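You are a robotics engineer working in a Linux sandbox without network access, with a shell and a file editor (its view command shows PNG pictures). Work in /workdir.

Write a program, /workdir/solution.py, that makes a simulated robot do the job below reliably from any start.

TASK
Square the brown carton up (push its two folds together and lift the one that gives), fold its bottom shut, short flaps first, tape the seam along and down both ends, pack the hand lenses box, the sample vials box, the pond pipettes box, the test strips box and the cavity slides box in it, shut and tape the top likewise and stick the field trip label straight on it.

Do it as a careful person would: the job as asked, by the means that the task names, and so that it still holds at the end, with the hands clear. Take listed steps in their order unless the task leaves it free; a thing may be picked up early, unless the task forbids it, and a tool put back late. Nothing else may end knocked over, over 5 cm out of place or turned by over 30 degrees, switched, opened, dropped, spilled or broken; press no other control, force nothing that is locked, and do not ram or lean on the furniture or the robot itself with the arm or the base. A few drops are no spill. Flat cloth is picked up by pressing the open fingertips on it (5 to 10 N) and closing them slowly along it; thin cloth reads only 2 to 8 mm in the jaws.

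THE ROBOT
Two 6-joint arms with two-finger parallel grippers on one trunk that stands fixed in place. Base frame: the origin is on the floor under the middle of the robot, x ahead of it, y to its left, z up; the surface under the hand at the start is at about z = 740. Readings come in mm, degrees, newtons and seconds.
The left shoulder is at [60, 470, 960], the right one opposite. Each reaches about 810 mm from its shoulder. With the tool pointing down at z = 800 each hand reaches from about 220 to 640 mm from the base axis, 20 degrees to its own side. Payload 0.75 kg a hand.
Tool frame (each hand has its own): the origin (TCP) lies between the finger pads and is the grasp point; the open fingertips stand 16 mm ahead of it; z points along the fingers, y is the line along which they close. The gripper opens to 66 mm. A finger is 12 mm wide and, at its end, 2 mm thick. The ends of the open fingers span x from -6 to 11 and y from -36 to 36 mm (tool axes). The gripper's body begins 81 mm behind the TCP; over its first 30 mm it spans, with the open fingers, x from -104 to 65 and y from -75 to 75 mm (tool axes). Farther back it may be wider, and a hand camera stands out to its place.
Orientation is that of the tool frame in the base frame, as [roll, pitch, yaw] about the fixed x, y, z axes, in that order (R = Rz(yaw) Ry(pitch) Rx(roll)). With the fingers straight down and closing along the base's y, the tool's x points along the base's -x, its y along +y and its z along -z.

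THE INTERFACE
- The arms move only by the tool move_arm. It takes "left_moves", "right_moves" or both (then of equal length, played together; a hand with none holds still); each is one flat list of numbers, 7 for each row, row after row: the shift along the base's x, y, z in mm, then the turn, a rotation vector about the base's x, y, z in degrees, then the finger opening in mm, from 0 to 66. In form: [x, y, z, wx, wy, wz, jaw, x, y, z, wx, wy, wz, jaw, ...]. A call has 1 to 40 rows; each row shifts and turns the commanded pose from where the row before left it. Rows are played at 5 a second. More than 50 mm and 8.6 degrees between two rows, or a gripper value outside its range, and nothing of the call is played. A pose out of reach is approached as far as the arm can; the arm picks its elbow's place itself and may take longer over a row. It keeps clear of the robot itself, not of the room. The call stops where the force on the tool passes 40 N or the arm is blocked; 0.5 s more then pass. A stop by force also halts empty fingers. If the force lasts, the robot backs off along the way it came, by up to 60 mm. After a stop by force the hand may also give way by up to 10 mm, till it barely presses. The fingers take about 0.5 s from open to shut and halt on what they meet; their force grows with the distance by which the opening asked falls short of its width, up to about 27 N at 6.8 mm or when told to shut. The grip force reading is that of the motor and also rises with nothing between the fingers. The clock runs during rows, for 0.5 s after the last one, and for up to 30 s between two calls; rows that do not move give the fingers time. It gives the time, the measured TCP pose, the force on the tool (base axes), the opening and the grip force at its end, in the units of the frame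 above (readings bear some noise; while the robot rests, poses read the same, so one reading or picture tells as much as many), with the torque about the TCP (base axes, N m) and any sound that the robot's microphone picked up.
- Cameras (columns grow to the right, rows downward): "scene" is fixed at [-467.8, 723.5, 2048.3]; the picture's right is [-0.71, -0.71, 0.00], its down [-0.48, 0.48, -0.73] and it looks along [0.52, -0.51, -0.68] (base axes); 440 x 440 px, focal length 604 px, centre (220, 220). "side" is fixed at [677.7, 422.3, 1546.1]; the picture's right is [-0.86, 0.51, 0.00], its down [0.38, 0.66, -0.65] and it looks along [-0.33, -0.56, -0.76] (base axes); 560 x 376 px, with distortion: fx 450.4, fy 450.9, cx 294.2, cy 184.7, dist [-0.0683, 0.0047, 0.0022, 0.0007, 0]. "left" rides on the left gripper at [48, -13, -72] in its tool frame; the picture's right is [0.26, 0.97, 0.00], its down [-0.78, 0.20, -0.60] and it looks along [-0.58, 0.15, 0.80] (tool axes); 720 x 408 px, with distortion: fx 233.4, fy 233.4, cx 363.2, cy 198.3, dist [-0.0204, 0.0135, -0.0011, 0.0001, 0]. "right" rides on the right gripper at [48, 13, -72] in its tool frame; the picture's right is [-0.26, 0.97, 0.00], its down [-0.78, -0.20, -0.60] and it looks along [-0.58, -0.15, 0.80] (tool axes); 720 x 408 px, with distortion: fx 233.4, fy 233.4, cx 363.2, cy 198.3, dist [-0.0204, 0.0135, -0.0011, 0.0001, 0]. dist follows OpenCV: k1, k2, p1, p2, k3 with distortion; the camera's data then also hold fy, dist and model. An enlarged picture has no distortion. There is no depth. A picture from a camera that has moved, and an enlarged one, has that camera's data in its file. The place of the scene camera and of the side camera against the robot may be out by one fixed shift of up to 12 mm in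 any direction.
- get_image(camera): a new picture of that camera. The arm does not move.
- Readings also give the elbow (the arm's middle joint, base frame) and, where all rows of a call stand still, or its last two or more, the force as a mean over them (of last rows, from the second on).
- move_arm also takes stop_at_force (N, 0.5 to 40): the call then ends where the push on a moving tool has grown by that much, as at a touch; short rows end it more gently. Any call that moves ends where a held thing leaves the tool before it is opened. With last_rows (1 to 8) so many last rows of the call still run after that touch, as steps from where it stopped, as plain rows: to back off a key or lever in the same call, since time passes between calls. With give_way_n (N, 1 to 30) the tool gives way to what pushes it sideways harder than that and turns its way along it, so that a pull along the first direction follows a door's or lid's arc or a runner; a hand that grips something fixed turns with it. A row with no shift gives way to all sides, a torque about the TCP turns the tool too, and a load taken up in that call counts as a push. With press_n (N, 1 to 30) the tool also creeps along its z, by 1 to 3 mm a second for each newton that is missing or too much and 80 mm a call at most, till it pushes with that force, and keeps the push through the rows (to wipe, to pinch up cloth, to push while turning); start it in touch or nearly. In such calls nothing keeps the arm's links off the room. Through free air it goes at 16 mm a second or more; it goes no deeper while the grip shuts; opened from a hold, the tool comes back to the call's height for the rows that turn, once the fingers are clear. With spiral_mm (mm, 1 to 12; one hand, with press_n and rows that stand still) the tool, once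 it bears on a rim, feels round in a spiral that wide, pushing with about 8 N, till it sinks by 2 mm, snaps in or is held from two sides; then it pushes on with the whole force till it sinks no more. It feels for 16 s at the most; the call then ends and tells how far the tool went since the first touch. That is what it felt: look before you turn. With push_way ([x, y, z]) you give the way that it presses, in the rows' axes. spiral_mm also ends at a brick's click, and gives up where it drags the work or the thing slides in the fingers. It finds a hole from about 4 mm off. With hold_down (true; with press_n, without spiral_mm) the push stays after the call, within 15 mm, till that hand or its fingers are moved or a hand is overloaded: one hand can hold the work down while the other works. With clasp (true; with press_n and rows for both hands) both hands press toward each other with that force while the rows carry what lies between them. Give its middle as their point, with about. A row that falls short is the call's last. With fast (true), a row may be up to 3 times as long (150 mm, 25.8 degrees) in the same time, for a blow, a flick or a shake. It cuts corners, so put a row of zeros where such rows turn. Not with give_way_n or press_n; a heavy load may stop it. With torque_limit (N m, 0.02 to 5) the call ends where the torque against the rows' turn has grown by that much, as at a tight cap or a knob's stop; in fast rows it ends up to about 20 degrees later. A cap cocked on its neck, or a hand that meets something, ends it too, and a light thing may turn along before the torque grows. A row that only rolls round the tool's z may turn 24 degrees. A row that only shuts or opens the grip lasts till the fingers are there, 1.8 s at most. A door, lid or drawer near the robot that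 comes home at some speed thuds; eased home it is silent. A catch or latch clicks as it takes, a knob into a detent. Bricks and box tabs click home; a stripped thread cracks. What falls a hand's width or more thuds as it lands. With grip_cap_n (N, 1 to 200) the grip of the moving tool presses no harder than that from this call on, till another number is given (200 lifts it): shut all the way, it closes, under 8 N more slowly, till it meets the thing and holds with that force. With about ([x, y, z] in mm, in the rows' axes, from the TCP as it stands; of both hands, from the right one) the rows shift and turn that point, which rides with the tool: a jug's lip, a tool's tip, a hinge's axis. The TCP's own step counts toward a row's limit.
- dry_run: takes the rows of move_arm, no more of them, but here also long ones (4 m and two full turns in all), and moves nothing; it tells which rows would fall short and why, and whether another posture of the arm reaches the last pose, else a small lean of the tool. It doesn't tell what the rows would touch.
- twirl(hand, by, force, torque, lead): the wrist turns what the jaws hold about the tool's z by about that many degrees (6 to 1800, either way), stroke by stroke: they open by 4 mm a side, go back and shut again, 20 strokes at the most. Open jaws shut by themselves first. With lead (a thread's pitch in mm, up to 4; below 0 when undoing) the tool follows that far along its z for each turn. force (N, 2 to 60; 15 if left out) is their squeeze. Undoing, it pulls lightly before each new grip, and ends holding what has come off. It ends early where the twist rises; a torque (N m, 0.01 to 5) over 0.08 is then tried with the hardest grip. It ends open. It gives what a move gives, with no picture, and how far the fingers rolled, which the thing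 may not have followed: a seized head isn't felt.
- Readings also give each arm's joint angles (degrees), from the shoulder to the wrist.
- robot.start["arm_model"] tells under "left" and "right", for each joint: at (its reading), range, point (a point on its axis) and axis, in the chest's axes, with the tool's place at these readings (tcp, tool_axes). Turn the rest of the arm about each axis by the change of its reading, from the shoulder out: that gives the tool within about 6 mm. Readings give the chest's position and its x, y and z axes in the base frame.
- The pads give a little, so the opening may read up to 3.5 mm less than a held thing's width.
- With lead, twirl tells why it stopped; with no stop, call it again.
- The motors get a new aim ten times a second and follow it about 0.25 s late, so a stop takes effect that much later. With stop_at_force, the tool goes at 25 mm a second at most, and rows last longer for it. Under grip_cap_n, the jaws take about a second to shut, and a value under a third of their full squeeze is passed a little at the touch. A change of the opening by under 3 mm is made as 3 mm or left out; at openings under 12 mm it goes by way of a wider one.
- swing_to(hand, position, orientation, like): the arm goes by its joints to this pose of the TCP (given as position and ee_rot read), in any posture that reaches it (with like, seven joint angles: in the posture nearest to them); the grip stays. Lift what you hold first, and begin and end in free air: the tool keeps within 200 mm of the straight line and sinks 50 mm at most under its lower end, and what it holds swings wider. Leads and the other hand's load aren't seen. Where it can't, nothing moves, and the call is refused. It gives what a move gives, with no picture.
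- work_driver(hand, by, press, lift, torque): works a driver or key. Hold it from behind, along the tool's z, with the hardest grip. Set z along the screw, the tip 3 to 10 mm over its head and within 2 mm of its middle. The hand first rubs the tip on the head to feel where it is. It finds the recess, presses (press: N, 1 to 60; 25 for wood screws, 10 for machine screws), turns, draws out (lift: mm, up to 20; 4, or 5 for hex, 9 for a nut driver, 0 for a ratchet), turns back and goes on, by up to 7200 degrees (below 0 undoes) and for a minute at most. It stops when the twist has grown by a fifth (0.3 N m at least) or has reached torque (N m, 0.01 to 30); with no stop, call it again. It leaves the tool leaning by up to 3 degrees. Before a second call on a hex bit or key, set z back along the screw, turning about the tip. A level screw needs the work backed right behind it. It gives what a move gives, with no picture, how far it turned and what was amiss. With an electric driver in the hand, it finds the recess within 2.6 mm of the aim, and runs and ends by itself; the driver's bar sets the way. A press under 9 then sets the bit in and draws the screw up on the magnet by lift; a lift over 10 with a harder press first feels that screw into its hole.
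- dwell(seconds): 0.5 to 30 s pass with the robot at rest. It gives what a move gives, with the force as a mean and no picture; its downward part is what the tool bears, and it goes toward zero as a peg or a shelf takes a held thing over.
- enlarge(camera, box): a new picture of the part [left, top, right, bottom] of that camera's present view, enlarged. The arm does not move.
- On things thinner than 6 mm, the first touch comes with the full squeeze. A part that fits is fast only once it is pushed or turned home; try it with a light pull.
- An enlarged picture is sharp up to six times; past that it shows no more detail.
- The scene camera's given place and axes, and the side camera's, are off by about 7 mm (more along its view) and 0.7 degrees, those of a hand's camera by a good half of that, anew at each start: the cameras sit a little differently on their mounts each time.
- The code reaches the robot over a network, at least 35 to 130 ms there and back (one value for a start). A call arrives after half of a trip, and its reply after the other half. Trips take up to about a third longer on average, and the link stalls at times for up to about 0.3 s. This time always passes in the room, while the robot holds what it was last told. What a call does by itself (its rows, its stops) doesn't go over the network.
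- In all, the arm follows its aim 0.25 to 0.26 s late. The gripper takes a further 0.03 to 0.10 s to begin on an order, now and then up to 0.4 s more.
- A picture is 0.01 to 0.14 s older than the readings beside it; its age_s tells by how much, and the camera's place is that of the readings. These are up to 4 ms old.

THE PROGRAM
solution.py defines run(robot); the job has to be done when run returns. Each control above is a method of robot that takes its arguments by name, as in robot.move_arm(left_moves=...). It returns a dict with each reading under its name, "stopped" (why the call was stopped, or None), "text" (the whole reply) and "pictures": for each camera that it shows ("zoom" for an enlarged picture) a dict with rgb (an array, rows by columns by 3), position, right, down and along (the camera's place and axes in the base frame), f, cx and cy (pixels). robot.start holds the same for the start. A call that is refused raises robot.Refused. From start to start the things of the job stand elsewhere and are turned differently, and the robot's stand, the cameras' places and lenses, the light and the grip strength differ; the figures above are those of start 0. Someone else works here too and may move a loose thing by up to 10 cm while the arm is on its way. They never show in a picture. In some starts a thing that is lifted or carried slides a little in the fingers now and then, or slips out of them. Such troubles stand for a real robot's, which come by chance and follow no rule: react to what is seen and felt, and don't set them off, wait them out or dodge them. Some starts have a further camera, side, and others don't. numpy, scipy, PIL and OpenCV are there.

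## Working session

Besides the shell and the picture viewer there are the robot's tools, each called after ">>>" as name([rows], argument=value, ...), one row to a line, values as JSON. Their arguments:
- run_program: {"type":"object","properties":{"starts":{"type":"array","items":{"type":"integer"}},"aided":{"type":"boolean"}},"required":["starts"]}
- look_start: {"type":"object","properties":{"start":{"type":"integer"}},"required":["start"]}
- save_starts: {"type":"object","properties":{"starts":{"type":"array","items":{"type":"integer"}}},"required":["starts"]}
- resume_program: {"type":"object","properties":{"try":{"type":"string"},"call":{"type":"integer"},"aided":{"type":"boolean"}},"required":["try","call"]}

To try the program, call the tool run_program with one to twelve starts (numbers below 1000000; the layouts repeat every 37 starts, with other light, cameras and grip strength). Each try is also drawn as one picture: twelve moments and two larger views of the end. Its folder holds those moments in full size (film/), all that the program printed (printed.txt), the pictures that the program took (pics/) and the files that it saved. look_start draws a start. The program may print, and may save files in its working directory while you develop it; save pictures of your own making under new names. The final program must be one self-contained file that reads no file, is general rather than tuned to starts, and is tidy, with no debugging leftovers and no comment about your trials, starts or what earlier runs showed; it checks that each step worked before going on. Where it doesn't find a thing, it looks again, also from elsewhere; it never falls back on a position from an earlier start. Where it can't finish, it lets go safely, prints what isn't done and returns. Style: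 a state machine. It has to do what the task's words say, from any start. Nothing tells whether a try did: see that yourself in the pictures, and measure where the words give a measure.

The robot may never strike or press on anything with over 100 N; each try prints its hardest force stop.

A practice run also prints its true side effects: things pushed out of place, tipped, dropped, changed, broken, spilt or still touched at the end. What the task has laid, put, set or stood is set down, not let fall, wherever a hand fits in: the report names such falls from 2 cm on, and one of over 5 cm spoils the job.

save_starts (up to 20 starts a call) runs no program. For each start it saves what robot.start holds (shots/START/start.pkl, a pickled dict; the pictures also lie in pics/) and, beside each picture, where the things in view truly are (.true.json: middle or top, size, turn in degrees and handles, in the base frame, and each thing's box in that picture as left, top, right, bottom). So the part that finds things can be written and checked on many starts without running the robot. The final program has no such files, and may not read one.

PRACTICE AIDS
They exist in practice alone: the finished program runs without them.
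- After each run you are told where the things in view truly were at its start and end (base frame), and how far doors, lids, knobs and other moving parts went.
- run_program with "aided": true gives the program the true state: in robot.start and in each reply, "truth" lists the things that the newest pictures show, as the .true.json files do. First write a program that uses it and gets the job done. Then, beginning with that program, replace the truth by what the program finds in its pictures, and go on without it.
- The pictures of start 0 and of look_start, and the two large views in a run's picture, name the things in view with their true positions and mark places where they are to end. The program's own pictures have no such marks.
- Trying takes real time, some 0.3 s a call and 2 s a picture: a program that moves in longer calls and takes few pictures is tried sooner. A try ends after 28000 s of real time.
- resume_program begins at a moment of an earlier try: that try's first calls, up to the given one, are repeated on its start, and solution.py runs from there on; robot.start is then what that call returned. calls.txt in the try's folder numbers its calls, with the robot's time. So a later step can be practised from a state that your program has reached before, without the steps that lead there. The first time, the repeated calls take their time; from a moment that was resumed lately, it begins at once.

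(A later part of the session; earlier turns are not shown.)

```bash
cd /workdir && sed -n 1,430p src/job.py
```

```text
STEPS = ("square the carton up", "fold the bottom shut", "tape the bottom", *(f"pack the {name} box" for name in BOXES),
         "fold the top shut", "tape the top", "stick the label on straight")
MOST_TRIES = 6


class Job(Worker):
    """The states of the job; each returns the name of the next one."""

    def __init__(self, rig, eyes):
        super().__init__(rig, eyes)
        self.done, self.tries = set(), collections.Counter()
        self.stances, self.carried, self.packed = ["lying"], {}, {}
        self.hang, self.trim, self.firmer = None, np.zeros(3), 0
        self.label_plan, self.stuck = None, None

    def run(self, state="survey"):
        while state:
            mark(self, state)  # dev
            try:
                state = getattr(self, state)()
            except Trouble as trouble:
                print(f"{state}: {trouble}")
                failed(self, state, trouble)  # dev
                self.tries[state, len(self.done)] += 1
                tired = self.tries[state, len(self.done)] >= MOST_TRIES
                state = None if state == "give_up" else "give_up" if tired else "take_stock"
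        undone = [step for step in STEPS if step not in self.done]
        print("Not done: " + ", ".join(undone) if undone else "The job is done.")

    # After a step that has not worked

    def let_go(self):
        """Puts back what the hands hold and takes them away from the work."""
        for hand in HANDS[::-1]:
            if hand in self.carried:
                self.return_box(hand)
            elif hand == "right" and self.hang is not None:
                self.return_gun()
            elif not (self.label_plan and self.label_plan[0] == hand):
                self.draw_back(hand)
            self.busy.discard(hand)
        self.park(*HANDS)

    def give_up(self):
        self.let_go()

    def take_stock(self):
        """Looks how things stand and picks the state to go on with."""
        self.let_go()
        if self.edge is None:
            return "survey"
        guesses = [self.carton.but(stance=stance) for stance in self.stances]

        def any_stance():
            return next(filter(None, (self.eyes.carton(guess, opening=25.0, flaps=25.0) for guess in guesses)), None)

        self.carton = self.find("carton", any_stance, self.carton.pose[:3, 3], 560)
        middle = self.carton.pose[:3, 3]
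        for hand in HANDS:
            any(self.look_out(hand, T) for T in lookouts(hand, middle))
        self.eyes.glance(middle, 560)
        self.carton = self.eyes.carton(self.carton, opening=25.0, flaps=25.0) or self.carton
        self.park(*HANDS)
        self.stances, flaps, end = [self.carton.stance], self.carton.upper, self.carton.end
        for name in list(self.boxes):
            self.find_box(name)
        if self.carton.stance == "lying":
            return "clear_site"
        distance, turn = gap(self.carton.pose, self.carton.but(**self.site(self.carton.stance)).pose)
        if distance > 35 or turn > 12:
            return "bring_back"
        if f"tape the {end}" in self.done:
            if end == "bottom":
                return "turn_upright"
            return "lay_label" if self.label_plan else "fetch_label" if self.stuck is None else "check_label"
        if end == "top" and self.boxes:
            return "splay_flaps"
        if f"fold the {end} shut" in self.done or min(flaps["near"], flaps["far"]) > 35:
            return "hold_flaps"
        if flaps["near"] > 25:
            return "fold_near_flap"
        return "brace_carton" if end == "bottom" else "fold_short_flaps"

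    def bring_back(self):
        self.clear(self.work_zone())
        grip = (14 if self.carton.end == "top" else 0, 0, -1)
        dip = 12 if self.carton.end == "top" else -12
        self.carry_carton(self.carton.but(**self.site(self.carton.stance)), grip, (dip, dip), 0)
        return "take_stock"

    # The flat carton

    def survey(self):
        rig, eyes = self.rig, self.eyes
        eyes.seen = []
        for postures in zip(*SURVEY.values()):
            rig.sweep({hand: [vec(*joints)] for hand, joints in zip(SURVEY, postures)}, hold=1)
            eyes.seen += [eyes.look(hand) for hand in HANDS]
        eyes.calibrate_hands()
        self.park(*HANDS)
        middle, flat = vec(400, -150, TABLE), Carton("lying", 0, 0, -90, 2.0)
        self.carton = self.find("carton", lambda: eyes.carton(flat, anywhere=True), middle, 600, fresh=False)
        for name in BOXES:
            self.find_box(name, fresh=False)
        self.gun, self.label = self.find_level("gun", None, fresh=False), self.find_level("label", None, fresh=False)
        mat = self.find("mat", lambda: eyes.mat(self.carton), middle, 600, fresh=False)
        self.edge = mat[0, 3] - 178
        card = panel_blocks(self.carton)
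        parts = [("card", card, []), ("mat", moved(MAT_TOP, mat), card), ("white", moved(LABEL_WHITE, self.label), []),
                 ("red", moved(GUN_HANDLE + GUN_HUB, self.gun), moved(GUN_ROLL, self.gun))]
        parts += [(name, *(moved(blocks, T) for blocks in box_looks(name))) for name, T in self.boxes.items()]
        boxes = np.mean([T[:3, 3] for T in self.boxes.values()], axis=0)
        eyes.calibrate_fixed(parts, [self.carton.pose[:3, 3], self.gun[:3, 3], boxes])
        return "clear_site"

    def site(self, stance):
        """Where both arms can work on the carton."""
        x = max(352.0 if stance == "upright" else 322.0, self.edge + 90)
        if stance == "lying":
            feeder = apply(self.label, [(-62, -27, 0), (62, -27, 0)])[:, 0].min()
            return dict(stance=stance, yaw=-90.0, x=min(x + 25, feeder - 130), y=-195.0)
        return dict(stance=stance, yaw=-90.0, x=x, y=-155.0 if stance == "upright" else -157 - 0.2 * (x - 322))

    def clear_site(self):
        """Moves the boxes that lie in the way, and those that the standing carton would put out of reach."""
        self.clear(self.work_zone(150))
        for name in self.nearest_first():
            if self.remoteness(name) > 610:
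                self.shift_box(name, self.free_places(name))
        self.park("left")
        return "stand_bottom_up" if self.carton.opening > 65 else "drag_carton"

    def drag_carton(self):
        """Slides the flat carton to where both hands can get at its folds."""
        rig, goal = self.rig, self.carton.but(**self.site("lying"))
        for _ in range(4):
            distance, turn = gap(self.carton.pose, goal.pose)
            if distance < 18 and turn < 5:
                return "open_carton"
            F, G = self.carton.foot, goal.foot
            swings = max(0, int(np.ceil((5 * turn - distance) / 100)))
            way = [on_flat_carton(shifted(blend(F, G, t), 25 * Y * np.sin(2 * np.pi * swings * t)), force=8)
                   for t in np.linspace(0, 1, 4 * max(swings, 1) + 1)]
            self.begin("right", [on_flat_carton(F, 70 + self.carton.slant[2])] + way, OPEN)
            self.confirm_carton()
            rig.move(right=on_flat_carton(F, 12), step=15)
            rig.move(right=way[0], step=2.5, hold=1)
            rig.move(right=way[1:], step=10, turn=3, hold=1)
            rig.move(right=[on_flat_carton(G), on_flat_carton(G, 90)])
            self.find_carton(goal)
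        raise Trouble("the flat carton does not follow the hand")

    def open_carton(self):
        """Pushes the two folds together, lifts the one that gives and bends it past square."""
        rig, F = self.rig, self.carton.foot
        left_end, right_end = -LONG / 2, LONG / 2 + SHORT
        tips = {"left": FINGERTIP, "right": FINGERTIP - Y * OPEN / 2}

        def tip(hand):
            return apply(rig.arms[hand].pose, tips[hand])

        def span():
            return np.linalg.norm(tip("left") - tip("right"))

        self.begin("left", [chisel("left", F, left_end - 14, z) for z in (45, 0)], SHUT)
        self.begin("right", [chisel("right", F, right_end + 14, 45)] + [raised_fold(F, a) for a in (0, 45, 90, 135)], OPEN)
        self.confirm_carton()
        F = self.carton.foot
        rig.move(left=chisel("left", F, left_end - 14, 8), right=chisel("right", F, right_end + 14, 8), step=15)
        rig.move(left=chisel("left", F, left_end - 14, 0, -6 * Z), right=chisel("right", F, right_end + 14, 0, -6 * Z),
                 step=4, hold=1)
        heights = ((1.5, 4.5), (1.0, 4.5), (1.5, 4.0), (1.0, 5.0))[self.tries["open_carton", 0] % 4]
        FL, FR = (shifted(F, Z * (tip(hand)[2] - MAT + height)) for hand, height in zip(HANDS, heights))
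        rig.move(left=[chisel("left", FL, left_end - 12, 3), chisel("left", FL, left_end - 6, 0)],
                 right=[raised_fold(FR, 1, off=12), raised_fold(FR, 0, off=6)], step=4, hold=1)
        rig.settle(*HANDS, within=0.6)
        rig.move(left=chisel("left", FL, left_end + 1, 0, X * 6), right=raised_fold(FR, 0, 6, off=-1), step=3, hold=1)
        flat = span()
        rig.move(right=raised_fold(FR, 8, 8, off=-1), step=5)
        caught = span() > LONG + SHORT - 12
        log("   span", flat, span(), end="")  # dev
        if caught:
            rig.move(left=chisel("left", FL, left_end, 0, X * 20), right=raised_fold(FR, 12, 20), step=4, hold=1)
            rig.move(right=[raised_fold(FR, a, 20) for a in (20, 28)], step=8, hold=1)
        log("", flat - span(), FL[2, 3] - MAT, FR[2, 3] - MAT)  # dev
        if not (caught and 5 < flat - span() < 20):
            rig.move(left=chisel("left", FL, left_end - 10, 3), right=raised_fold(FR, 15, off=10), step=6)
            raise Trouble("the fold did not give")
        rig.move(left=[chisel("left", FL, left_end, 0, X * 12)] * 4,
                 right=[raised_fold(FR, a, 14) for a in (40, 55, 70, 84)], step=12)
        rig.move(right=raised_fold(FR, 86, 18, 5), step=6)
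        self.carton = self.carton.but(opening=85.0, x=F[0, 3], y=F[1, 3])
        rig.move(left=[chisel("left", FL, left_end - 20, 5), chisel("left", FL, left_end - 120, 130)])
        rig.move(right=[raised_fold(FR, a, push, 6) for a, push in ((95, 18), (105, 16), (120, 12), (134, 10))], step=12)
        rig.move(right=[raised_fold(FR, a, off=off) for a, off in ((125, 0), (110, 0), (95, 0), (85, 8), (75, 70))], step=16)
        self.find_carton(self.carton, opening=15.0)
        if self.carton.opening < 65:
            raise Trouble("the carton has sprung back")
        return "stand_bottom_up"

    def carry_carton(self, end, grip, dips, turn):
        """Clasps the carton by its end walls, turns it about its length and sets it down as `end`."""
        rig, B = self.rig, end.pose

        def stops():
            A, back = self.carton.pose, B @ pose(rot(X, -turn))
            way = [(A, dips[0]), (shifted(A, 12 * Z), dips[0])]
            for t in np.linspace(0, 1, 2 + abs(turn) // 22):
                C = blend(A, back, t) @ pose(rot(X, turn * t))
                lowest = apply(C @ inverse(A), self.carton.corners())[:, 2].min()
                way.append((shifted(C, Z * (MAT + (48 if turn else 14) - lowest)), dips[0] + (dips[1] - dips[0]) * t))
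            return way + [(shifted(B, 14 * Z), dips[1])]

        def both(*way, **how):
            return {hand: [clasp(hand, C, grip, dip, **how) for C, dip in way] for hand in HANDS}

        for hand in HANDS:
            near = clasp(hand, shifted(self.carton.pose, 25 * Z), grip, dips[0], off=50)
            self.begin(hand, [near] + both(*stops())[hand], OPEN - 10 - abs(grip[1]) * 0.4)
        self.confirm_carton()
        way, self.stances = stops(), [end.stance, self.carton.stance]
        rig.move(**both(way[0], off=12), hold=1)
        rig.move(**both(way[0], force=12), step=4, hold=1)
        rig.move(**both(*way[1:], force=12), step=16)
        rig.move(**both((shifted(B, Z), dips[1]), force=12), step=4, hold=1)
        rig.move(**both((shifted(B, Z), dips[1]), off=10), step=5)
        rig.move(**both((shifted(B, 25 * Z), dips[1]), off=55))
        self.find_carton(end)
        self.stances = [end.stance]

    def stand_bottom_up(self):
        self.carry_carton(self.carton.but(opening=90.0, **self.site("bottom up")), (0, 40, -1), (0, -12), -90)
        self.done.add("square the carton up")
        return "brace_carton"

    def brace_carton(self):
        """Creases one short flap inward, where it keeps the walls square."""
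        rig, B, start = self.rig, self.carton.rim, self.carton.upper["left"]
        if start > 15:
            return "fold_short_flaps"
        self.begin("right", [on_flap_top(B, start, 120)] + [on_flap_top(B, a) for a in (start, 55)], OPEN)
        B = self.confirm_carton()
        rig.move(right=on_flap_top(B, start), step=16, hold=1)
        if rig.grip("right", SHUT, grip_cap_n=FULL_GRIP_N) < 1:
            raise Trouble("the short flap is not in the jaws")
        goal = self.carton.but(**self.site("bottom up"))
        G = goal.rim @ pose(None, -X * LONG / 2) @ pose(rot(Z, -6)) @ pose(None, X * LONG / 2)
        rig.move(right=[on_flap_top(blend(B, G, a / 55), a) for a in (10, 20, 30, 40, 48, 55, 55)], step=12, hold=1)
        rig.move(right=[on_flap_top(G, a) for a in (45, 35, 26)], step=12, hold=1)
        rig.grip("right", 24)
        rig.move(right=on_flap_top(G, 26, 120))
        self.find_carton(goal.folded(left=26))
        return "fold_short_flaps"

    def turn_upright(self):
        self.park(*HANDS)
        self.clear(self.work_zone())
        self.carry_carton(self.carton.but(**self.site("upright")), (14, 0, -1), (-12, 12), 180)
        return "splay_flaps"

    def splay_flaps(self):
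        """Bends the top flaps outward, two at a time, so that the hand fits between them."""
        rig = self.rig
        for sides, farthest in ((("left", "right"), (56, 70)), (("near", "far"), (80, 92))):
            if max(self.carton.upper[side] for side in sides) < -18:
                continue

            def both(angles, lift=0.0, force=0.0):
                return {hand: [in_flap(self.carton.rim, side, min(a, most), force * (a > 0), lift) for a in angles]
                        for hand, side, most in zip(HANDS, sides, farthest)}

            arc = np.linspace(-28, max(farthest), 11)
            for hand in HANDS:
                self.begin(hand, both([-28], 60)[hand] + both(arc)[hand], SHUT)
            self.confirm_carton()
            rig.move(**both(arc, force=3), step=12, hold=2)
            rig.move(**both([60, 45, 30]), step=15)
            rig.move(**both([20], 70))
            self.find_carton(self.carton.folded(**{side: -0.6 * (most - 12) for side, most in zip(sides, farthest)}), flaps=15.0)
        if max(self.carton.upper.values()) > -12:
            raise Trouble("a top flap still stands in the way")
        return "pack_boxes"

    # The boxes

    def work_zone(self, beyond=63):
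        x = self.site("bottom up")["x"]
        return block(HERE, (x - 90, -420, TABLE - 20), (x + beyond, 135, TABLE + 60))

    def plan_carry(self, hand, name, T, places, packing=False):
        """A grip that serves on the box at T and at one of the places, or None."""
        others, fingers = self.things(name)[1:], hand_skin(OPEN)

        def free(tool, room):
            return (best_posture(hand, [shifted(tool, 60 * Z), tool])[1] > 3 and apply(tool, fingers)[:, 2].min() > TABLE + 2
                    and all(clearance(apply(shifted(tool, z * Z), fingers), others) > room for z in (0, 20, 40, 60)))

        for grab, held in box_grips(BOXES[name], packing):
            if free(T @ grab, 3):
                for place in places:
                    if (place @ held)[0, 0] < 0 if packing else free(place @ held, 6):
                        return grab, held, place
        return None

    def holds_box(self, hand, name):
        return abs(self.rig.arms[hand].width - BOXES[name][1] + 1) < 5

    def check_held(self, hand):
        name = self.carried[hand][0]
        if not self.holds_box(hand, name):
            raise Trouble(f"the {name} box has left the jaws")

    def take_box(self, hand, name, grab, held):
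        rig, size, before = self.rig, BOXES[name], self.boxes[name]
        self.begin(hand, [shifted(before @ grab, 60 * Z), before @ grab], OPEN)
        self.busy.add(hand)
        self.find_box(name)
        distance, turn = gap(before, self.boxes[name])
        if distance > 14 or turn > 10:
            raise Trouble(f"the {name} box is not where it was")
        pick = self.boxes[name] @ grab
        rig.move(**{hand: shifted(pick, 22 * Z)}, step=20)
        rig.settle(hand, tries=1, within=2.0)
        peek_box(self, hand, name, pick)  # dev
        rig.move(**{hand: pick}, step=10, hold=1)
        rig.settle(hand, tries=1, within=4.0)
        log("   pick", name, rig.arms[hand].pose[:3, 3] - pick[:3, 3])  # dev
        peek_box(self, hand, name, pick)  # dev
        if rig.arms[hand].pose[2, 3] > pick[2, 3] + 9:
            raise Trouble(f"the fingers have landed on the {name} box")
        rig.grip(hand, SHUT, rows=6, grip_cap_n=BOX_GRIP_N)
        if not self.holds_box(hand, name):
            raise Trouble(f"the {name} box is not in the jaws")
        self.carried[hand], self.load[hand] = (name, held), apply(inverse(held), skin(-size / 2, size / 2))
        rig.move(**{hand: [shifted(pick, 12 * Z), shifted(pick, 60 * Z)]}, step=15, hold=1)
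        self.check_held(hand)

    def set_box(self, hand, place, over=60.0):
        """Sets the carried box down at a place, coming from so high over it."""
        rig, (name, held) = self.rig, self.carried[hand]
        self.begin(hand, [shifted(place @ held, over * Z), place @ held], without=[name])
        self.check_held(hand)
        seen = self.eyes.box_in_hand(hand, name, held)
        if seen is not None and np.any(np.array(gap(seen, held)) > (4, 6)):
            held = seen
            self.carried[hand] = name, held
        put = place @ held
        rig.move(**{hand: [shifted(put, over * Z), shifted(put, 40 * Z)]}, step=20, hold=1)
        rig.settle(hand, tries=1, within=1.5)
        rig.move(**{hand: put}, step=8, hold=1)
        if rig.arms[hand].pose[2, 3] > put[2, 3] + 3:
            rig.settle(hand, tries=1)
        log("   put", name, rig.arms[hand].pose[:3, 3] - put[:3, 3])  # dev
        if rig.arms[hand].pose[2, 3] > put[2, 3] + 9:
            raise Trouble(f"something is in the way of the {name} box")
        rig.grip(hand, min(BOXES[name][1] + 8, OPEN), grip_cap_n=FULL_GRIP_N)
        self.boxes[name] = place
        del self.carried[hand], self.load[hand]
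        rig.move(**{hand: [shifted(put, 25 * Z), shifted(put, over * Z)]}, step=20)
        self.busy.discard(hand)

    def return_box(self, hand):
        """Puts the carried box back where it was taken, if it is still in the jaws."""
        arm, (name, _) = self.rig.arms[hand], self.carried[hand]
        with contextlib.suppress(Trouble):
            self.rig.move(**{hand: shifted(arm.goal, Z * np.clip(TABLE + 170 - arm.goal[2, 3], 10, 130))}, step=15)
        arm.restart()
        if self.holds_box(hand, name):
            self.set_box(hand, self.boxes[name])
        else:
            del self.carried[hand], self.load[hand]

    def remoteness(self, name):
        return np.linalg.norm(self.boxes[name][:2, 3] - SHOULDER["left"][:2])

    def nearest_first(self):
        return sorted(self.boxes, key=self.remoteness)

    def free_places(self, name, rows=range(190, 431, 40)):
        """Places for a box on the left, clear of the other things."""
        size, others = BOXES[name], self.things(name)[1:]
        spots = [vec(x, y, TABLE + size[2] / 2) for y in rows for x in np.arange(self.edge + 65, 521, 40)]
        places = [pose(rot(Z, bearing("left", at) + turn), at) for turn in (0, 60, 120) for at in spots]
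        top = skin(-size / 2 + size[2] * Z, size / 2)
        return [T @ pose(rot(Z, turn)) for T in places if clearance(apply(T, top), others) > 35 for turn in (0, 180)]

    def turn_box(self, name):
        """Pushes one end of a box that no grip reaches, so that it comes to point at the left arm."""
        T, size, others = self.boxes[name], BOXES[name], self.things(name)
        for way in box_pushes(T, size):
            if best_posture("left", way)[1] > 0 and min(clearance(apply(P, hand_skin(SHUT)), others) for P in way) > 2:
                self.park("right")
                self.begin("left", way, SHUT)
                self.rig.move(left=way[1:], step=8)
                self.find_box(name)
                return True
        return False

    def shift_box(self, name, places):
        """Carries a box to one of the places, if need be by way of another one or after turning it."""
        ways = [("left", places), ("right", places), ("left", self.free_places(name)),
                ("right", self.free_places(name, range(110, 0, -30)))]
        for _ in range(4):
            plans = ((way, self.plan_carry(way[0], name, self.boxes[name], way[1])) for way in ways)
            (hand, goals), plan = next((found for found in plans if found[1]), (ways[0], None))
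            if plan:
                grab, held, place = plan
                self.park(OTHER[hand])
                self.take_box(hand, name, grab, held)
                self.set_box(hand, place)
                self.find_box(name)
                if goals is places:
                    return
            elif not self.turn_box(name):
                break
        raise Trouble(f"no hand gets at the {name} box")

    def clear(self, zone, but=None):
        """Moves the boxes that lie in a zone to free places."""
        for name in self.nearest_first():
            if name != but and clearance(apply(self.boxes[name], skin(-BOXES[name] / 2, BOXES[name] / 2)), [zone]) < 0:
                self.shift_box(name, self.free_places(name))

    def pack_boxes(self):
        """Packs one box; the left hand first brings it to where the right one can take it upright."""
        name = next((name for name in BOXES if name in self.boxes), None)
        if name is None:
            self.park(*HANDS)
```

```bash
cd /workdir && sed -n 430,850p src/job.py
```

```text
            self.park(*HANDS)
            return "fold_short_flaps"

        def plan(T):
            places = [packed(self.carton.rim, name) @ pose(rot(Z, turn)) for turn in (0, 180)]
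            return self.plan_carry("right", name, T, places, packing=True)

        if not plan(self.boxes[name]):
            relay = vec(max(self.edge + 42, 270), 70, TABLE + BOXES[name][2] / 2)
            self.clear(block(pose(None, relay), (-58, -70, -30), (58, 70, 30)), but=name)
            spots = [pose(rot(Z, yaw), relay + (x, y, 0)) for x, y in ((0, 0), (0, -8), (0, 10), (-10, 0)) for yaw in (85, 110, 60)]
            self.shift_box(name, [T @ pose(rot(Z, turn)) for T in spots if plan(T) for turn in (0, 180)])
        if not plan(self.boxes[name]):
            raise Trouble(f"the right hand cannot take the {name} box")
        grab, held, place = plan(self.boxes[name])
        self.park("left")
        self.take_box("right", name, grab, held)
        place = inverse(self.carton.rim) @ place
        self.set_box("right", self.confirm_carton() @ place, 125.0)
        self.measure_carton()
        if not self.eyes.box_shows(name, self.boxes[name]):
            raise Trouble(f"the {name} box does not show in the carton")
        self.packed[name] = self.boxes.pop(name)
        self.done.add(f"pack the {name} box")
        peek(self)  # dev
        return "pack_boxes"

    # Shutting the upper end

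    def fold_short_flaps(self):
        """Folds both short flaps in, and leaves the right fingers standing between their edges to hold them."""
        rig, flaps = self.rig, self.carton.upper
        left, right = flaps["left"], flaps["right"]
        w, shares = np.interp(flaps["far"], [-45, 0], [33, 19]), np.linspace(0, 1, 10)

        def arcs(B):
            return ([on_left_flap(B, a, force=np.interp(a - left, [0, 20], [0, 5])) for a in left + shares * (93 - left)],
                    [on_right_flap(B, a, w, force=np.interp(a - right, [0, 20], [0, 4.5])) for a in right + shares * (93 - right)])

        B = self.carton.rim
        lefts, rights = arcs(B)
        self.begin("left", [on_left_flap(B, left, 45)] + lefts, 30.0)
        self.begin("right", [shifted(on_right_flap(B, right, w, 14), 50 * Z)] + rights + [wedge(B, OPEN / 2, -36, w=w)], OPEN)
        B = self.confirm_carton()
        lefts, rights = arcs(B)
        rig.move(left=on_left_flap(B, left, 6), right=on_right_flap(B, right, w, 6), step=15, hold=1)
        rig.settle(*HANDS)
        rig.move(left=lefts, right=rights, step=9, hold=1)
        B = self.measure_carton(self.carton.folded(left=100, right=100))
        rig.move(right=[wedge(B, u, z, -5 * Z, w) for u, z in ((42, -16), (31, -24), (31, -35))], step=5, hold=1)
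        depth = apply(inverse(B) @ rig.right.pose, FINGERTIP)[2]
        log("   tip", apply(inverse(B) @ rig.right.pose, FINGERTIP))  # dev
        if depth > -22:
            raise Trouble("the short flaps do not go down")
        B = self.measure_carton()
        rig.move(right=wedge(B, OPEN / 2, -31, -4 * Z, w), step=4, hold=1)
        self.exits["right"] = [(54, [wedge(B, OPEN / 2, z, w=w) for z in (-20, 100)])]
        rig.move(left=[on_left_flap(B, 85, 10), shifted(on_left_flap(B, 60, 50), 40 * Z)], step=15)
        self.measure_carton()
        self.busy.add("right")
        return "fold_near_flap"

    def pinch_long_flap(self, hand, angle):
        B = self.carton.rim
        self.begin(hand, [on_long_flap(hand, B, angle, 150, 65)] + [on_long_flap(hand, B, a) for a in (angle, 30, 78)], 44.0)
        self.rig.move(**{hand: [on_long_flap(hand, B, angle, 125), on_long_flap(hand, B, angle)]}, step=20, hold=1)
        self.rig.settle(hand, tries=1, within=1.5)
        width = self.rig.grip(hand, SHUT, grip_cap_n=FULL_GRIP_N)
        log("   pinch", hand, width)  # dev
        if width < 1:
            raise Trouble("the long flap is not in the jaws")
        self.exits[hand] = [(SHUT, [on_long_flap(hand, B, a) for a in (68, 58, 48)]),
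                            (24, [on_long_flap(hand, B, 48, 130), shifted(on_long_flap(hand, B, 48, 150), 40 * Z)])]

    def fold_near_flap(self):
        """Folds the near long flap over the short ones: by its edge while the carton is light, else by a push."""
        rig, B, near = self.rig, self.carton.rim, self.carton.upper["near"]
        w, wedged = np.interp(self.carton.upper["far"], [-45, 0], [36, 24]), "right" in self.busy
        if self.carton.end == "bottom":
            self.pinch_long_flap("left", near)
            arc = [on_long_flap("left", B, a) for a in np.linspace(near, 78, 8)[1:]]
        else:
            arc = [on_near_flap(B, a, force=np.interp(a - near, [0, 20], [0, 4.5])) for a in np.linspace(near, 90, 11)]
            self.begin("left", [shifted(on_near_flap(B, near, 22), 60 * Z)] + arc, SHUT)
            rig.move(left=on_near_flap(B, near, 14), step=20)
        if wedged:
            rig.move(right=wedge(B, OPEN / 2, -29, -4 * Z, w, 12), step=4, turn=2)
        rig.move(left=arc, step=8, hold=1)
        self.carton = self.carton.folded(near=78, left=88, right=88)
        peek(self)  # dev
        if wedged:
            rig.move(right=wedge(B, OPEN / 2, -20, w=w), jaw={"right": 54}, step=3)
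            self.exits["right"] = [(54, wedge(B, OPEN / 2, 100, w=w))]
            self.leave("right")
        self.busy.clear()
        self.measure_carton(flaps=25.0)
        if self.carton.upper["near"] < 50:
            raise Trouble("the near flap does not lie over the short ones")
        return "fold_far_flap"

    def fold_far_flap(self):
        rig, B, far = self.rig, self.carton.rim, self.carton.upper["far"]
        self.pinch_long_flap("right", far)
        rig.move(right=[on_long_flap("right", B, a) for a in np.linspace(far, 78, 11)[1:]], step=10, hold=1)
        if "left" in self.exits:
            self.leave("left")
        else:
            rig.move(left=shifted(rig.left.pose, 70 * Z), step=15)
        self.carton = self.carton.folded(near=45, far=45)
        self.begin("left", [holding_down(B, 12, z) for z in (65, 0)], SHUT)
        rig.move(left=holding_down(B, 12, 12, -4 * Z), step=10)
        del self.exits["right"]
        rig.grip("right", 10)
        rig.move(right=on_long_flap("right", B, 78, 150), step=10)
        rig.move(left=holding_down(B, 12, 0, -12 * Z), right=shifted(on_long_flap("right", B, 78, 170), 90 * Z), step=20, hold=1)
        return "check_flaps"

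    def hold_flaps(self):
        """Presses both long flaps down where they have sprung up."""
        B = self.carton.rim
        self.begin("left", [holding_down(B, 24, z) for z in (60, 25)], SHUT)
        B = self.confirm_carton(flaps=0.0)
        self.rig.move(left=[holding_down(B, 24, 25), holding_down(B, 12, 10), holding_down(B, 12, 0, -12 * Z)], step=10, hold=1)
        return "check_flaps"

    def check_flaps(self):
        self.busy.add("left")
        B = self.measure_carton(self.carton.with_flaps((90, 90, 90, 90)), flaps=25.0)
        proud = self.rig.left.pose[2, 3] - holding_down(B, 12)[2, 3]
        log("   proud", proud)  # dev
        if proud > 8 or self.carton.upper["far"] < 65:
            self.done.discard(f"fold the {self.carton.end} shut")
            raise Trouble("the flaps do not lie flat")
        self.carton = self.carton.with_flaps((90, 90, 90, 90))
        self.done.add(f"fold the {self.carton.end} shut")
        return "fetch_gun"

    # The tape

    @property
    def hold(self):
        """The gun's pose in the right tool frame, but for its play between the pads."""
        return gun_in_hand(*(self.hang * (1, 0, 1, 1, 1)))

    def watch_gun(self, unsure=False):
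        if abs(self.rig.right.width - 22) > 4:
            raise Trouble("the gun has left the jaws")
        hang = self.eyes.gun_in_hand(self.hang, unsure)
        if hang is not None:
            self.hang, self.load["right"] = hang, apply(gun_in_hand(*hang), GUN_SKIN)
        elif unsure:
            raise Trouble("the gun does not show in the jaws")

    def lift_gun(self, rearward):
        """Lifts the gun about its nose with a light grip, so that it swings in the jaws till it hangs well for taping."""
        rig = self.rig

        def way(G):
            G, back = G @ pose(None, -rearward * X), max(G[0, 3] - 370, 60)
            return [*(lifting_gun(G, 0, lift=z) for z in (110, 40, 2)), *(lifting_gun(G, a, a / 3) for a in range(10, 61, 10)),
                    lifting_gun(G, 60, 20, 32), *(lifting_gun(G, 60, lean, 110, back) for lean in (24, 32, 40, 48))]

        self.begin("right", way(self.gun), 45.0)
        self.gun = self.find_level("gun", self.gun)
        poses = way(self.gun)
        self.begin("right", poses, 45.0)
        rig.move(right=poses[1:3], step=20, hold=1)
        rig.settle("right", tries=1, within=2.0)
        if abs(rig.grip("right", SHUT, rows=6, grip_cap_n=GUN_SWING_N) - 22) > 3:
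            raise Trouble("the gun's handle is not in the jaws")
        self.hang = vec(14, 0, 0, 0, 0)
        rig.move(right=poses[3:9], step=20, turn=3)
        rig.move(right=poses[9], step=5)
        rig.move(right=poses[10], step=12, turn=2)
        for T in poses[11:]:
            rig.move(right=T, turn=1.5, hold=3)
            self.watch_gun(unsure=True)
            if self.hang[0] > 17:
                break
        rig.grip("right", SHUT, rows=6, grip_cap_n=FULL_GRIP_N)
        self.watch_gun()

    def fetch_gun(self):
        for rearward in (4, 8, 6):
            self.lift_gun(rearward)
            if 12 < self.hang[0] < 33:
                return "tape_left_wall"
            self.return_gun()
        raise Trouble("the gun does not hang well in the jaws")

    def gun_at(self, u, z, rake, push=0.0, way=0.0):
        """The gun with its roller at (u, z), and its push: toward the right, turned down by `way` degrees."""
        B = self.carton.rim
        return gun_on_seam(B, u, z, rake), B[:3, :3] @ rot(Y, way) @ X * (push + self.firmer * (push > 0))

    def roll(self, *stops, step=8, braced=False):
        """Takes the roller through such stops, and trims the commands that follow by what it misses of the last."""
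        rig, B = self.rig, self.carton.rim
        guns = [self.gun_at(*stop) for stop in stops]
        against = [bracing(B, force=np.linalg.norm(force)) for _, force in guns] if braced else None
        rig.move(left=against, right=[carrying_gun(shifted(G, self.trim), self.hold, force) for G, force in guns],
                 step=step, turn=4, hold=1)
        (G, force), roller = guns[-1], apply(self.hold, GUN_ROLLER)
        miss = apply(holding_gun(G, self.hold, force), roller) - apply(rig.right.pose, roller)
        log("   miss", B[:3, :3].T @ miss, B[:3, :3].T @ self.trim, self.firmer, end=" ")  # dev
        trace_gun(self, stops[-1], B)  # dev
        miss -= force * (miss @ force) / max(force @ force, 1e-6)
        if np.linalg.norm(miss) > 22:
            raise Trouble("something holds the tape gun up")
        self.trim = np.clip(self.trim + 0.7 * miss, -14, 14)

    def lay_tape(self, *stops, **how):
        """Rolls to each stop, and presses harder at the last one till the tape is heard to take."""
        self.rig.sounds.clear()
        DEV["heard"] = 0  # dev
        for stop in stops:
            self.roll(stop, **how)
        while "rip" not in self.rig.sounds and self.firmer < 3:
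            self.firmer += 1
            self.roll(stops[-1], **how)

    def hover(self, *stops, **how):
        """Takes the roller through free air, and trims its place at the last stop."""
        self.firmer = min(self.tries["check_tape", len(self.done)], 2)
        self.roll(*stops, **how)
        self.roll(stops[-1])

    def tape_left_wall(self):
        """Sets the roller on the left wall, rolls it up and sets it on the seam."""
        rig, end, top = self.rig, ROLLER_END, ROLLER_TOP
        self.trim = 25 * self.carton.rim[:3, 1]
        over = [self.gun_at(*stop) for stop in ((190, 55, 62), (0, 70, 55), (-90, 60, 55))]
        rig.move(right=[carrying_gun(shifted(G, self.trim), self.hold, force) for G, force in over], step=24, turn=4)
        self.trim = np.zeros(3)
        self.roll((-end - 25, 25, 64), (-end - 22, -20, 78), step=24)
        self.watch_gun(unsure=True)
        B = self.confirm_carton(flaps=0.0)
        self.hover((-end - 10, -46, 83), step=10)
        if self.carton.end == "bottom":
            rig.move(left=holding_down(B, 12, 0, vec(-2, 0, -19)))
        self.lay_tape((-end, -46, 83, 6), step=3)
        self.roll((-end, -46, 83, 6))
        self.lay_tape((-end, -26, 81, 6), (-end, -6, 78, 6), step=4)
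        self.hover((-end - 3, 0, 78), (-end - 2, top + 6, 77), (-106, top + 9, 76), (-91, top + 8, 75), step=6)
        self.lay_tape((-90, top, 75, 9, 90), step=4)
        self.watch_gun()
        u, w, z = apply(inverse(self.measure_carton(flaps=0.0)) @ rig.right.pose @ gun_in_hand(*self.hang), GUN_ROLLER)
        log("   roller", u, w, z)  # dev
        if u < -106 or abs(w) > 16 or z > top + 10:
            raise Trouble("the roller does not stand on the seam")
        return "tape_seam"

    def tape_seam(self):
        """Rolls the tape along the seam, while the left hand holds the carton beside it."""
        rig, B = self.rig, self.carton.rim
        rig.move(left=[holding_down(B, 12, 0, -3 * Z), holding_down(B, 12, 20), holding_down(B, -48, 25),
                       holding_down(B, -48, 0, -12 * Z)], step=12, hold=1)
        for u, rake, push in ((-65, 67, 10), (-40, 58, 10), (-10, 48, 9.5), (20, 39, 9), (48, 29, 9), (74, 18, 8)):
            self.lay_tape((u, ROLLER_TOP, rake, push, 90))
        rig.move(left=[holding_down(B, -48, 0, -3 * Z), holding_down(B, -48, 45)])
        return "tape_right_wall"

    def tape_right_wall(self):
        """Rolls the tape to the seam's end and down the right wall, and cuts it there; the left hand backs the carton."""
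        rig, end, top = self.rig, ROLLER_END, ROLLER_TOP
        self.begin("left", [bracing(self.carton.rim, off, z) for off, z in ((25, 60), (0, 0))], SHUT)
        self.watch_gun()
        B = self.confirm_carton(flaps=0.0)
        rig.move(left=[bracing(B, 20), bracing(B, 3)], step=15)
        self.lay_tape((97, top, 13, 8, 90), step=5)
        self.hover((100, top + 3, 12), (end + 2, top + 2, 12), (end + 9, top - 4, 12), step=6)
        self.roll((end + 9, -10, 12), step=6)
        self.lay_tape((end, -12, 13, 7, 180), step=3, braced=True)
        self.lay_tape((end, -32, 18, 7, 180), (end, -51, 24, 7, 180), step=4, braced=True)
        for stop in ((end, -52, 40, 6, 180), (end, -54, 54, 4.5, 180), (end + 2, -54, 62, 4, 180)):
            self.roll(stop, braced=True)
        rig.move(left=bracing(B, 8), right=carrying_gun(gun_on_seam(B, end + 12, -52, 60), self.hold, 0 * Z), step=5)
        rig.move(left=[bracing(B, 20), bracing(B, 30, 60)], step=15, turn=4,
                 right=[carrying_gun(gun_on_seam(B, *stop), self.hold, 0 * Z) for stop in ((end + 30, -50, 60), (end + 60, 20, 70))])
        self.busy.clear()
        return "put_gun_back"

    def return_gun(self):
        """Takes the gun away from the carton and lays it where it was, if it is still in the jaws."""
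        rig, G = self.rig, self.gun
        lean = max(self.hang[0] + 20, 20)
        first = 90 + self.hang[0] - lean

        def lowering(angle, lift=0.0):
            T = lifting_gun(G, angle, lean * angle / first, lift)
            return shifted(T, -self.hang[3] * rot(G[:3, 1], angle) @ G[:3, 0])

        if clearance(apply(rig.right.goal @ self.hold, GUN_SKIN), self.things("gun")) < 25:
            with contextlib.suppress(Trouble):
                rig.move(right=shifted(rig.right.goal, 70 * Z), step=12)
            rig.right.restart()
        if abs(rig.right.width - 22) < 4:
            self.begin("right", [lowering(first, 70), lowering(first), lowering(0)], without=["gun"])
            rig.move(right=lowering(first, 14), step=16)
            rig.move(right=[lowering(a, 4) for a in np.linspace(first, 0, 8)], step=14, hold=1)
            rig.settle("right", tries=1, within=3.0)
            rig.grip("right", 45)
            rig.move(right=lowering(0, 110))
        self.hang = None
        self.load.pop("right", None)

    def put_gun_back(self):
        self.return_gun()
        self.gun = self.find_level("gun", self.gun)
        return "check_tape"

    def check_tape(self):
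        """Looks at both end walls and at the seam between them."""
        self.park("left")
        self.eyes.seen = []
        for hand in HANDS:
            self.begin(hand, [facing_end_wall(hand, self.carton.rim)], OPEN)
            self.eyes.glance(self.carton.rim[:3, 3], 360, keep=True)
        self.carton = self.eyes.carton(self.carton, flaps=0.0, doubt=5.0) or self.carton
        bare = self.eyes.bare_places(self.carton)
        if bare:
            raise Trouble("there is no tape on " + ", ".join(bare))
        self.done.add(f"tape the {self.carton.end}")
        return "turn_upright" if self.carton.end == "bottom" else "fetch_label"

    # The label

    def plan_label(self):
        """A hand, a grip and a side of the seam that serve at the feeder and on the carton."""
        B, fingers = self.carton.rim, hand_skin(LABEL_JAW)
        at_feeder, at_carton = self.things("label"), self.things()
        for grip in label_grips():
            taking = [round_label(self.label, grip, 45), round_label(self.label, grip), holding_label(self.label, grip, 85, 45)]
            if min(clearance(apply(T, fingers), at_feeder) for T in taking) < 3:
                continue
            for hand, w in itertools.product(HANDS[::-1], (34, -34)):
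                L = label_place(B, hand, w)
                laying = [holding_label(L, grip, 100), holding_label(L, grip), holding_label(L, grip, 40, 50)]
                pressing = [on_label(OTHER[hand], L, y, z) for y, z in ((90, 60), (-6, 0))]
                if (min(best_posture(*way)[1] for way in ((hand, taking), (hand, laying), (OTHER[hand], pressing))) > 3
                        and clearance(apply(laying[1], HAND_SKIN), at_carton) > 5):
                    return hand, grip, w
        raise Trouble("no hand can take the label")

    def fetch_label(self):
        """Pinches the end of the label that stands out from the feeder, and peels the label off."""
        rig = self.rig
        self.park(*HANDS)
        self.label = before = self.find_level("label", self.label)
        hand, grip, w = self.plan_label()
        log("   label plan", hand, w, grip[0], grip[1][:3, 2] * 10)  # dev
        self.begin(hand, [round_label(before, grip, back) for back in (45, 0)], LABEL_JAW)
        self.busy.add(hand)
        self.label = L = self.find_level("label", before)
        if gap(before, L)[0] > 14:
            raise Trouble("the label is not where it was")
        rig.move(**{hand: [round_label(L, grip, back) for back in (20, 0)]}, step=8, hold=1)
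        rig.settle(hand)
        rig.move(**{hand: holding_label(L, grip, 2)}, jaw={hand: 14}, step=4, hold=1)
        rig.grip(hand, SHUT, grip_cap_n=FULL_GRIP_N)
        peek_label(self, hand)  # dev
        rig.move(**{hand: [holding_label(L, grip, *at) for at in ((15, 2), (45, 20), (85, 45))]}, step=8)
        self.eyes.glance(L[:3, 3], 300)
        if self.eyes.label_at(L) is not None:
            raise Trouble("the label is still on the feeder")
        self.label_plan, self.load[hand] = (hand, grip, w), apply(inverse(grip[1]), skin(-LABEL_HALF - 12 * Z, LABEL_HALF))
        return "lay_label"

    def lay_label(self):
        """Lays the label on the carton, far end first."""
        rig, (hand, grip, w) = self.rig, self.label_plan
        L, other = label_place(self.carton.rim, hand, w), OTHER[hand]
        self.busy.add(hand)
        self.begin(hand, [holding_label(L, grip, height) for height in (100, 0)])
        self.begin(other, [on_label(other, L, y, z) for y, z in ((90, 60), (-6, 0))], SHUT)
        L = label_place(self.confirm_carton(flaps=0.0), hand, w)
        pinch = self.find("label", lambda: self.eyes.label_in_hand(hand, grip[1]), rig.arms[hand].pose[:3, 3], 260)
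        grip = grip[0], pinch
        self.begin(other, [on_label(other, L, y, z) for y, z in ((90, 60), (-6, 0))], SHUT)
        rig.move(**{hand: holding_label(L, grip, 75)}, step=10, hold=1)
        rig.settle(hand)
        rig.move(**{hand: [holding_label(L, grip, height) for height in (60, 45, 30, 15, 3)]}, step=4, hold=1)
        self.label_plan = hand, grip, w
        peek_label(self, hand)  # dev
        return "press_label"

    def dab(self, hand, L, places):
        for y in places:
            self.rig.move(**{hand: [self.rig.arms[hand].goal if y == places[0] else on_label(hand, L, y + 8, 10),
                                    on_label(hand, L, y, 10)]}, step=12)
            self.rig.move(**{hand: on_label(hand, L, y, force=8)}, step=5, hold=2)

    def press_label(self):
        """The other hand presses the label on and holds it while the fingers come free; they then press their end on."""
        rig, (hand, grip, w) = self.rig, self.label_plan
        L, other = label_place(self.carton.rim, hand, w), OTHER[hand]
        self.label_plan, self.stuck = None, inverse(self.carton.rim) @ L
        del self.load[hand]
        self.dab(other, L, (42, 26, 10, -5))
        rig.grip(hand, 12)
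        rig.move(**{hand: [holding_label(L, grip, 1, back) for back in (8, 36)]}, step=3, hold=1)
        rig.move(**{hand: holding_label(L, grip, 40, 50)}, step=8)
        peek_label(self, hand)  # dev
        rig.move(**{other: [on_label(other, L, -5, 10), on_label(other, L, 60, 60)]}, step=12)
        self.busy.clear()
        self.park(other)
        self.begin(hand, [on_label(hand, L, -10, z) for z in (50, 0)], SHUT)
        self.dab(hand, L, (-10, -26, -42))
        rig.move(**{hand: [on_label(hand, L, -42, z) for z in (10, 60)]}, step=12)
        return "check_label"

    def check_label(self):
        self.park(*HANDS)
        B = self.measure_carton(flaps=0.0)
        L = self.find("label", lambda: self.eyes.label_at(B @ self.stuck), B[:3, 3], 300)
        log("   label on carton", apply(inverse(B), L[:3, 3]), wrap(yaw_of(L) - yaw_of(B), 90))  # dev
        if abs(wrap(yaw_of(L) - yaw_of(B), 90)) < 5:
            self.done.add("stick the label on straight")
```

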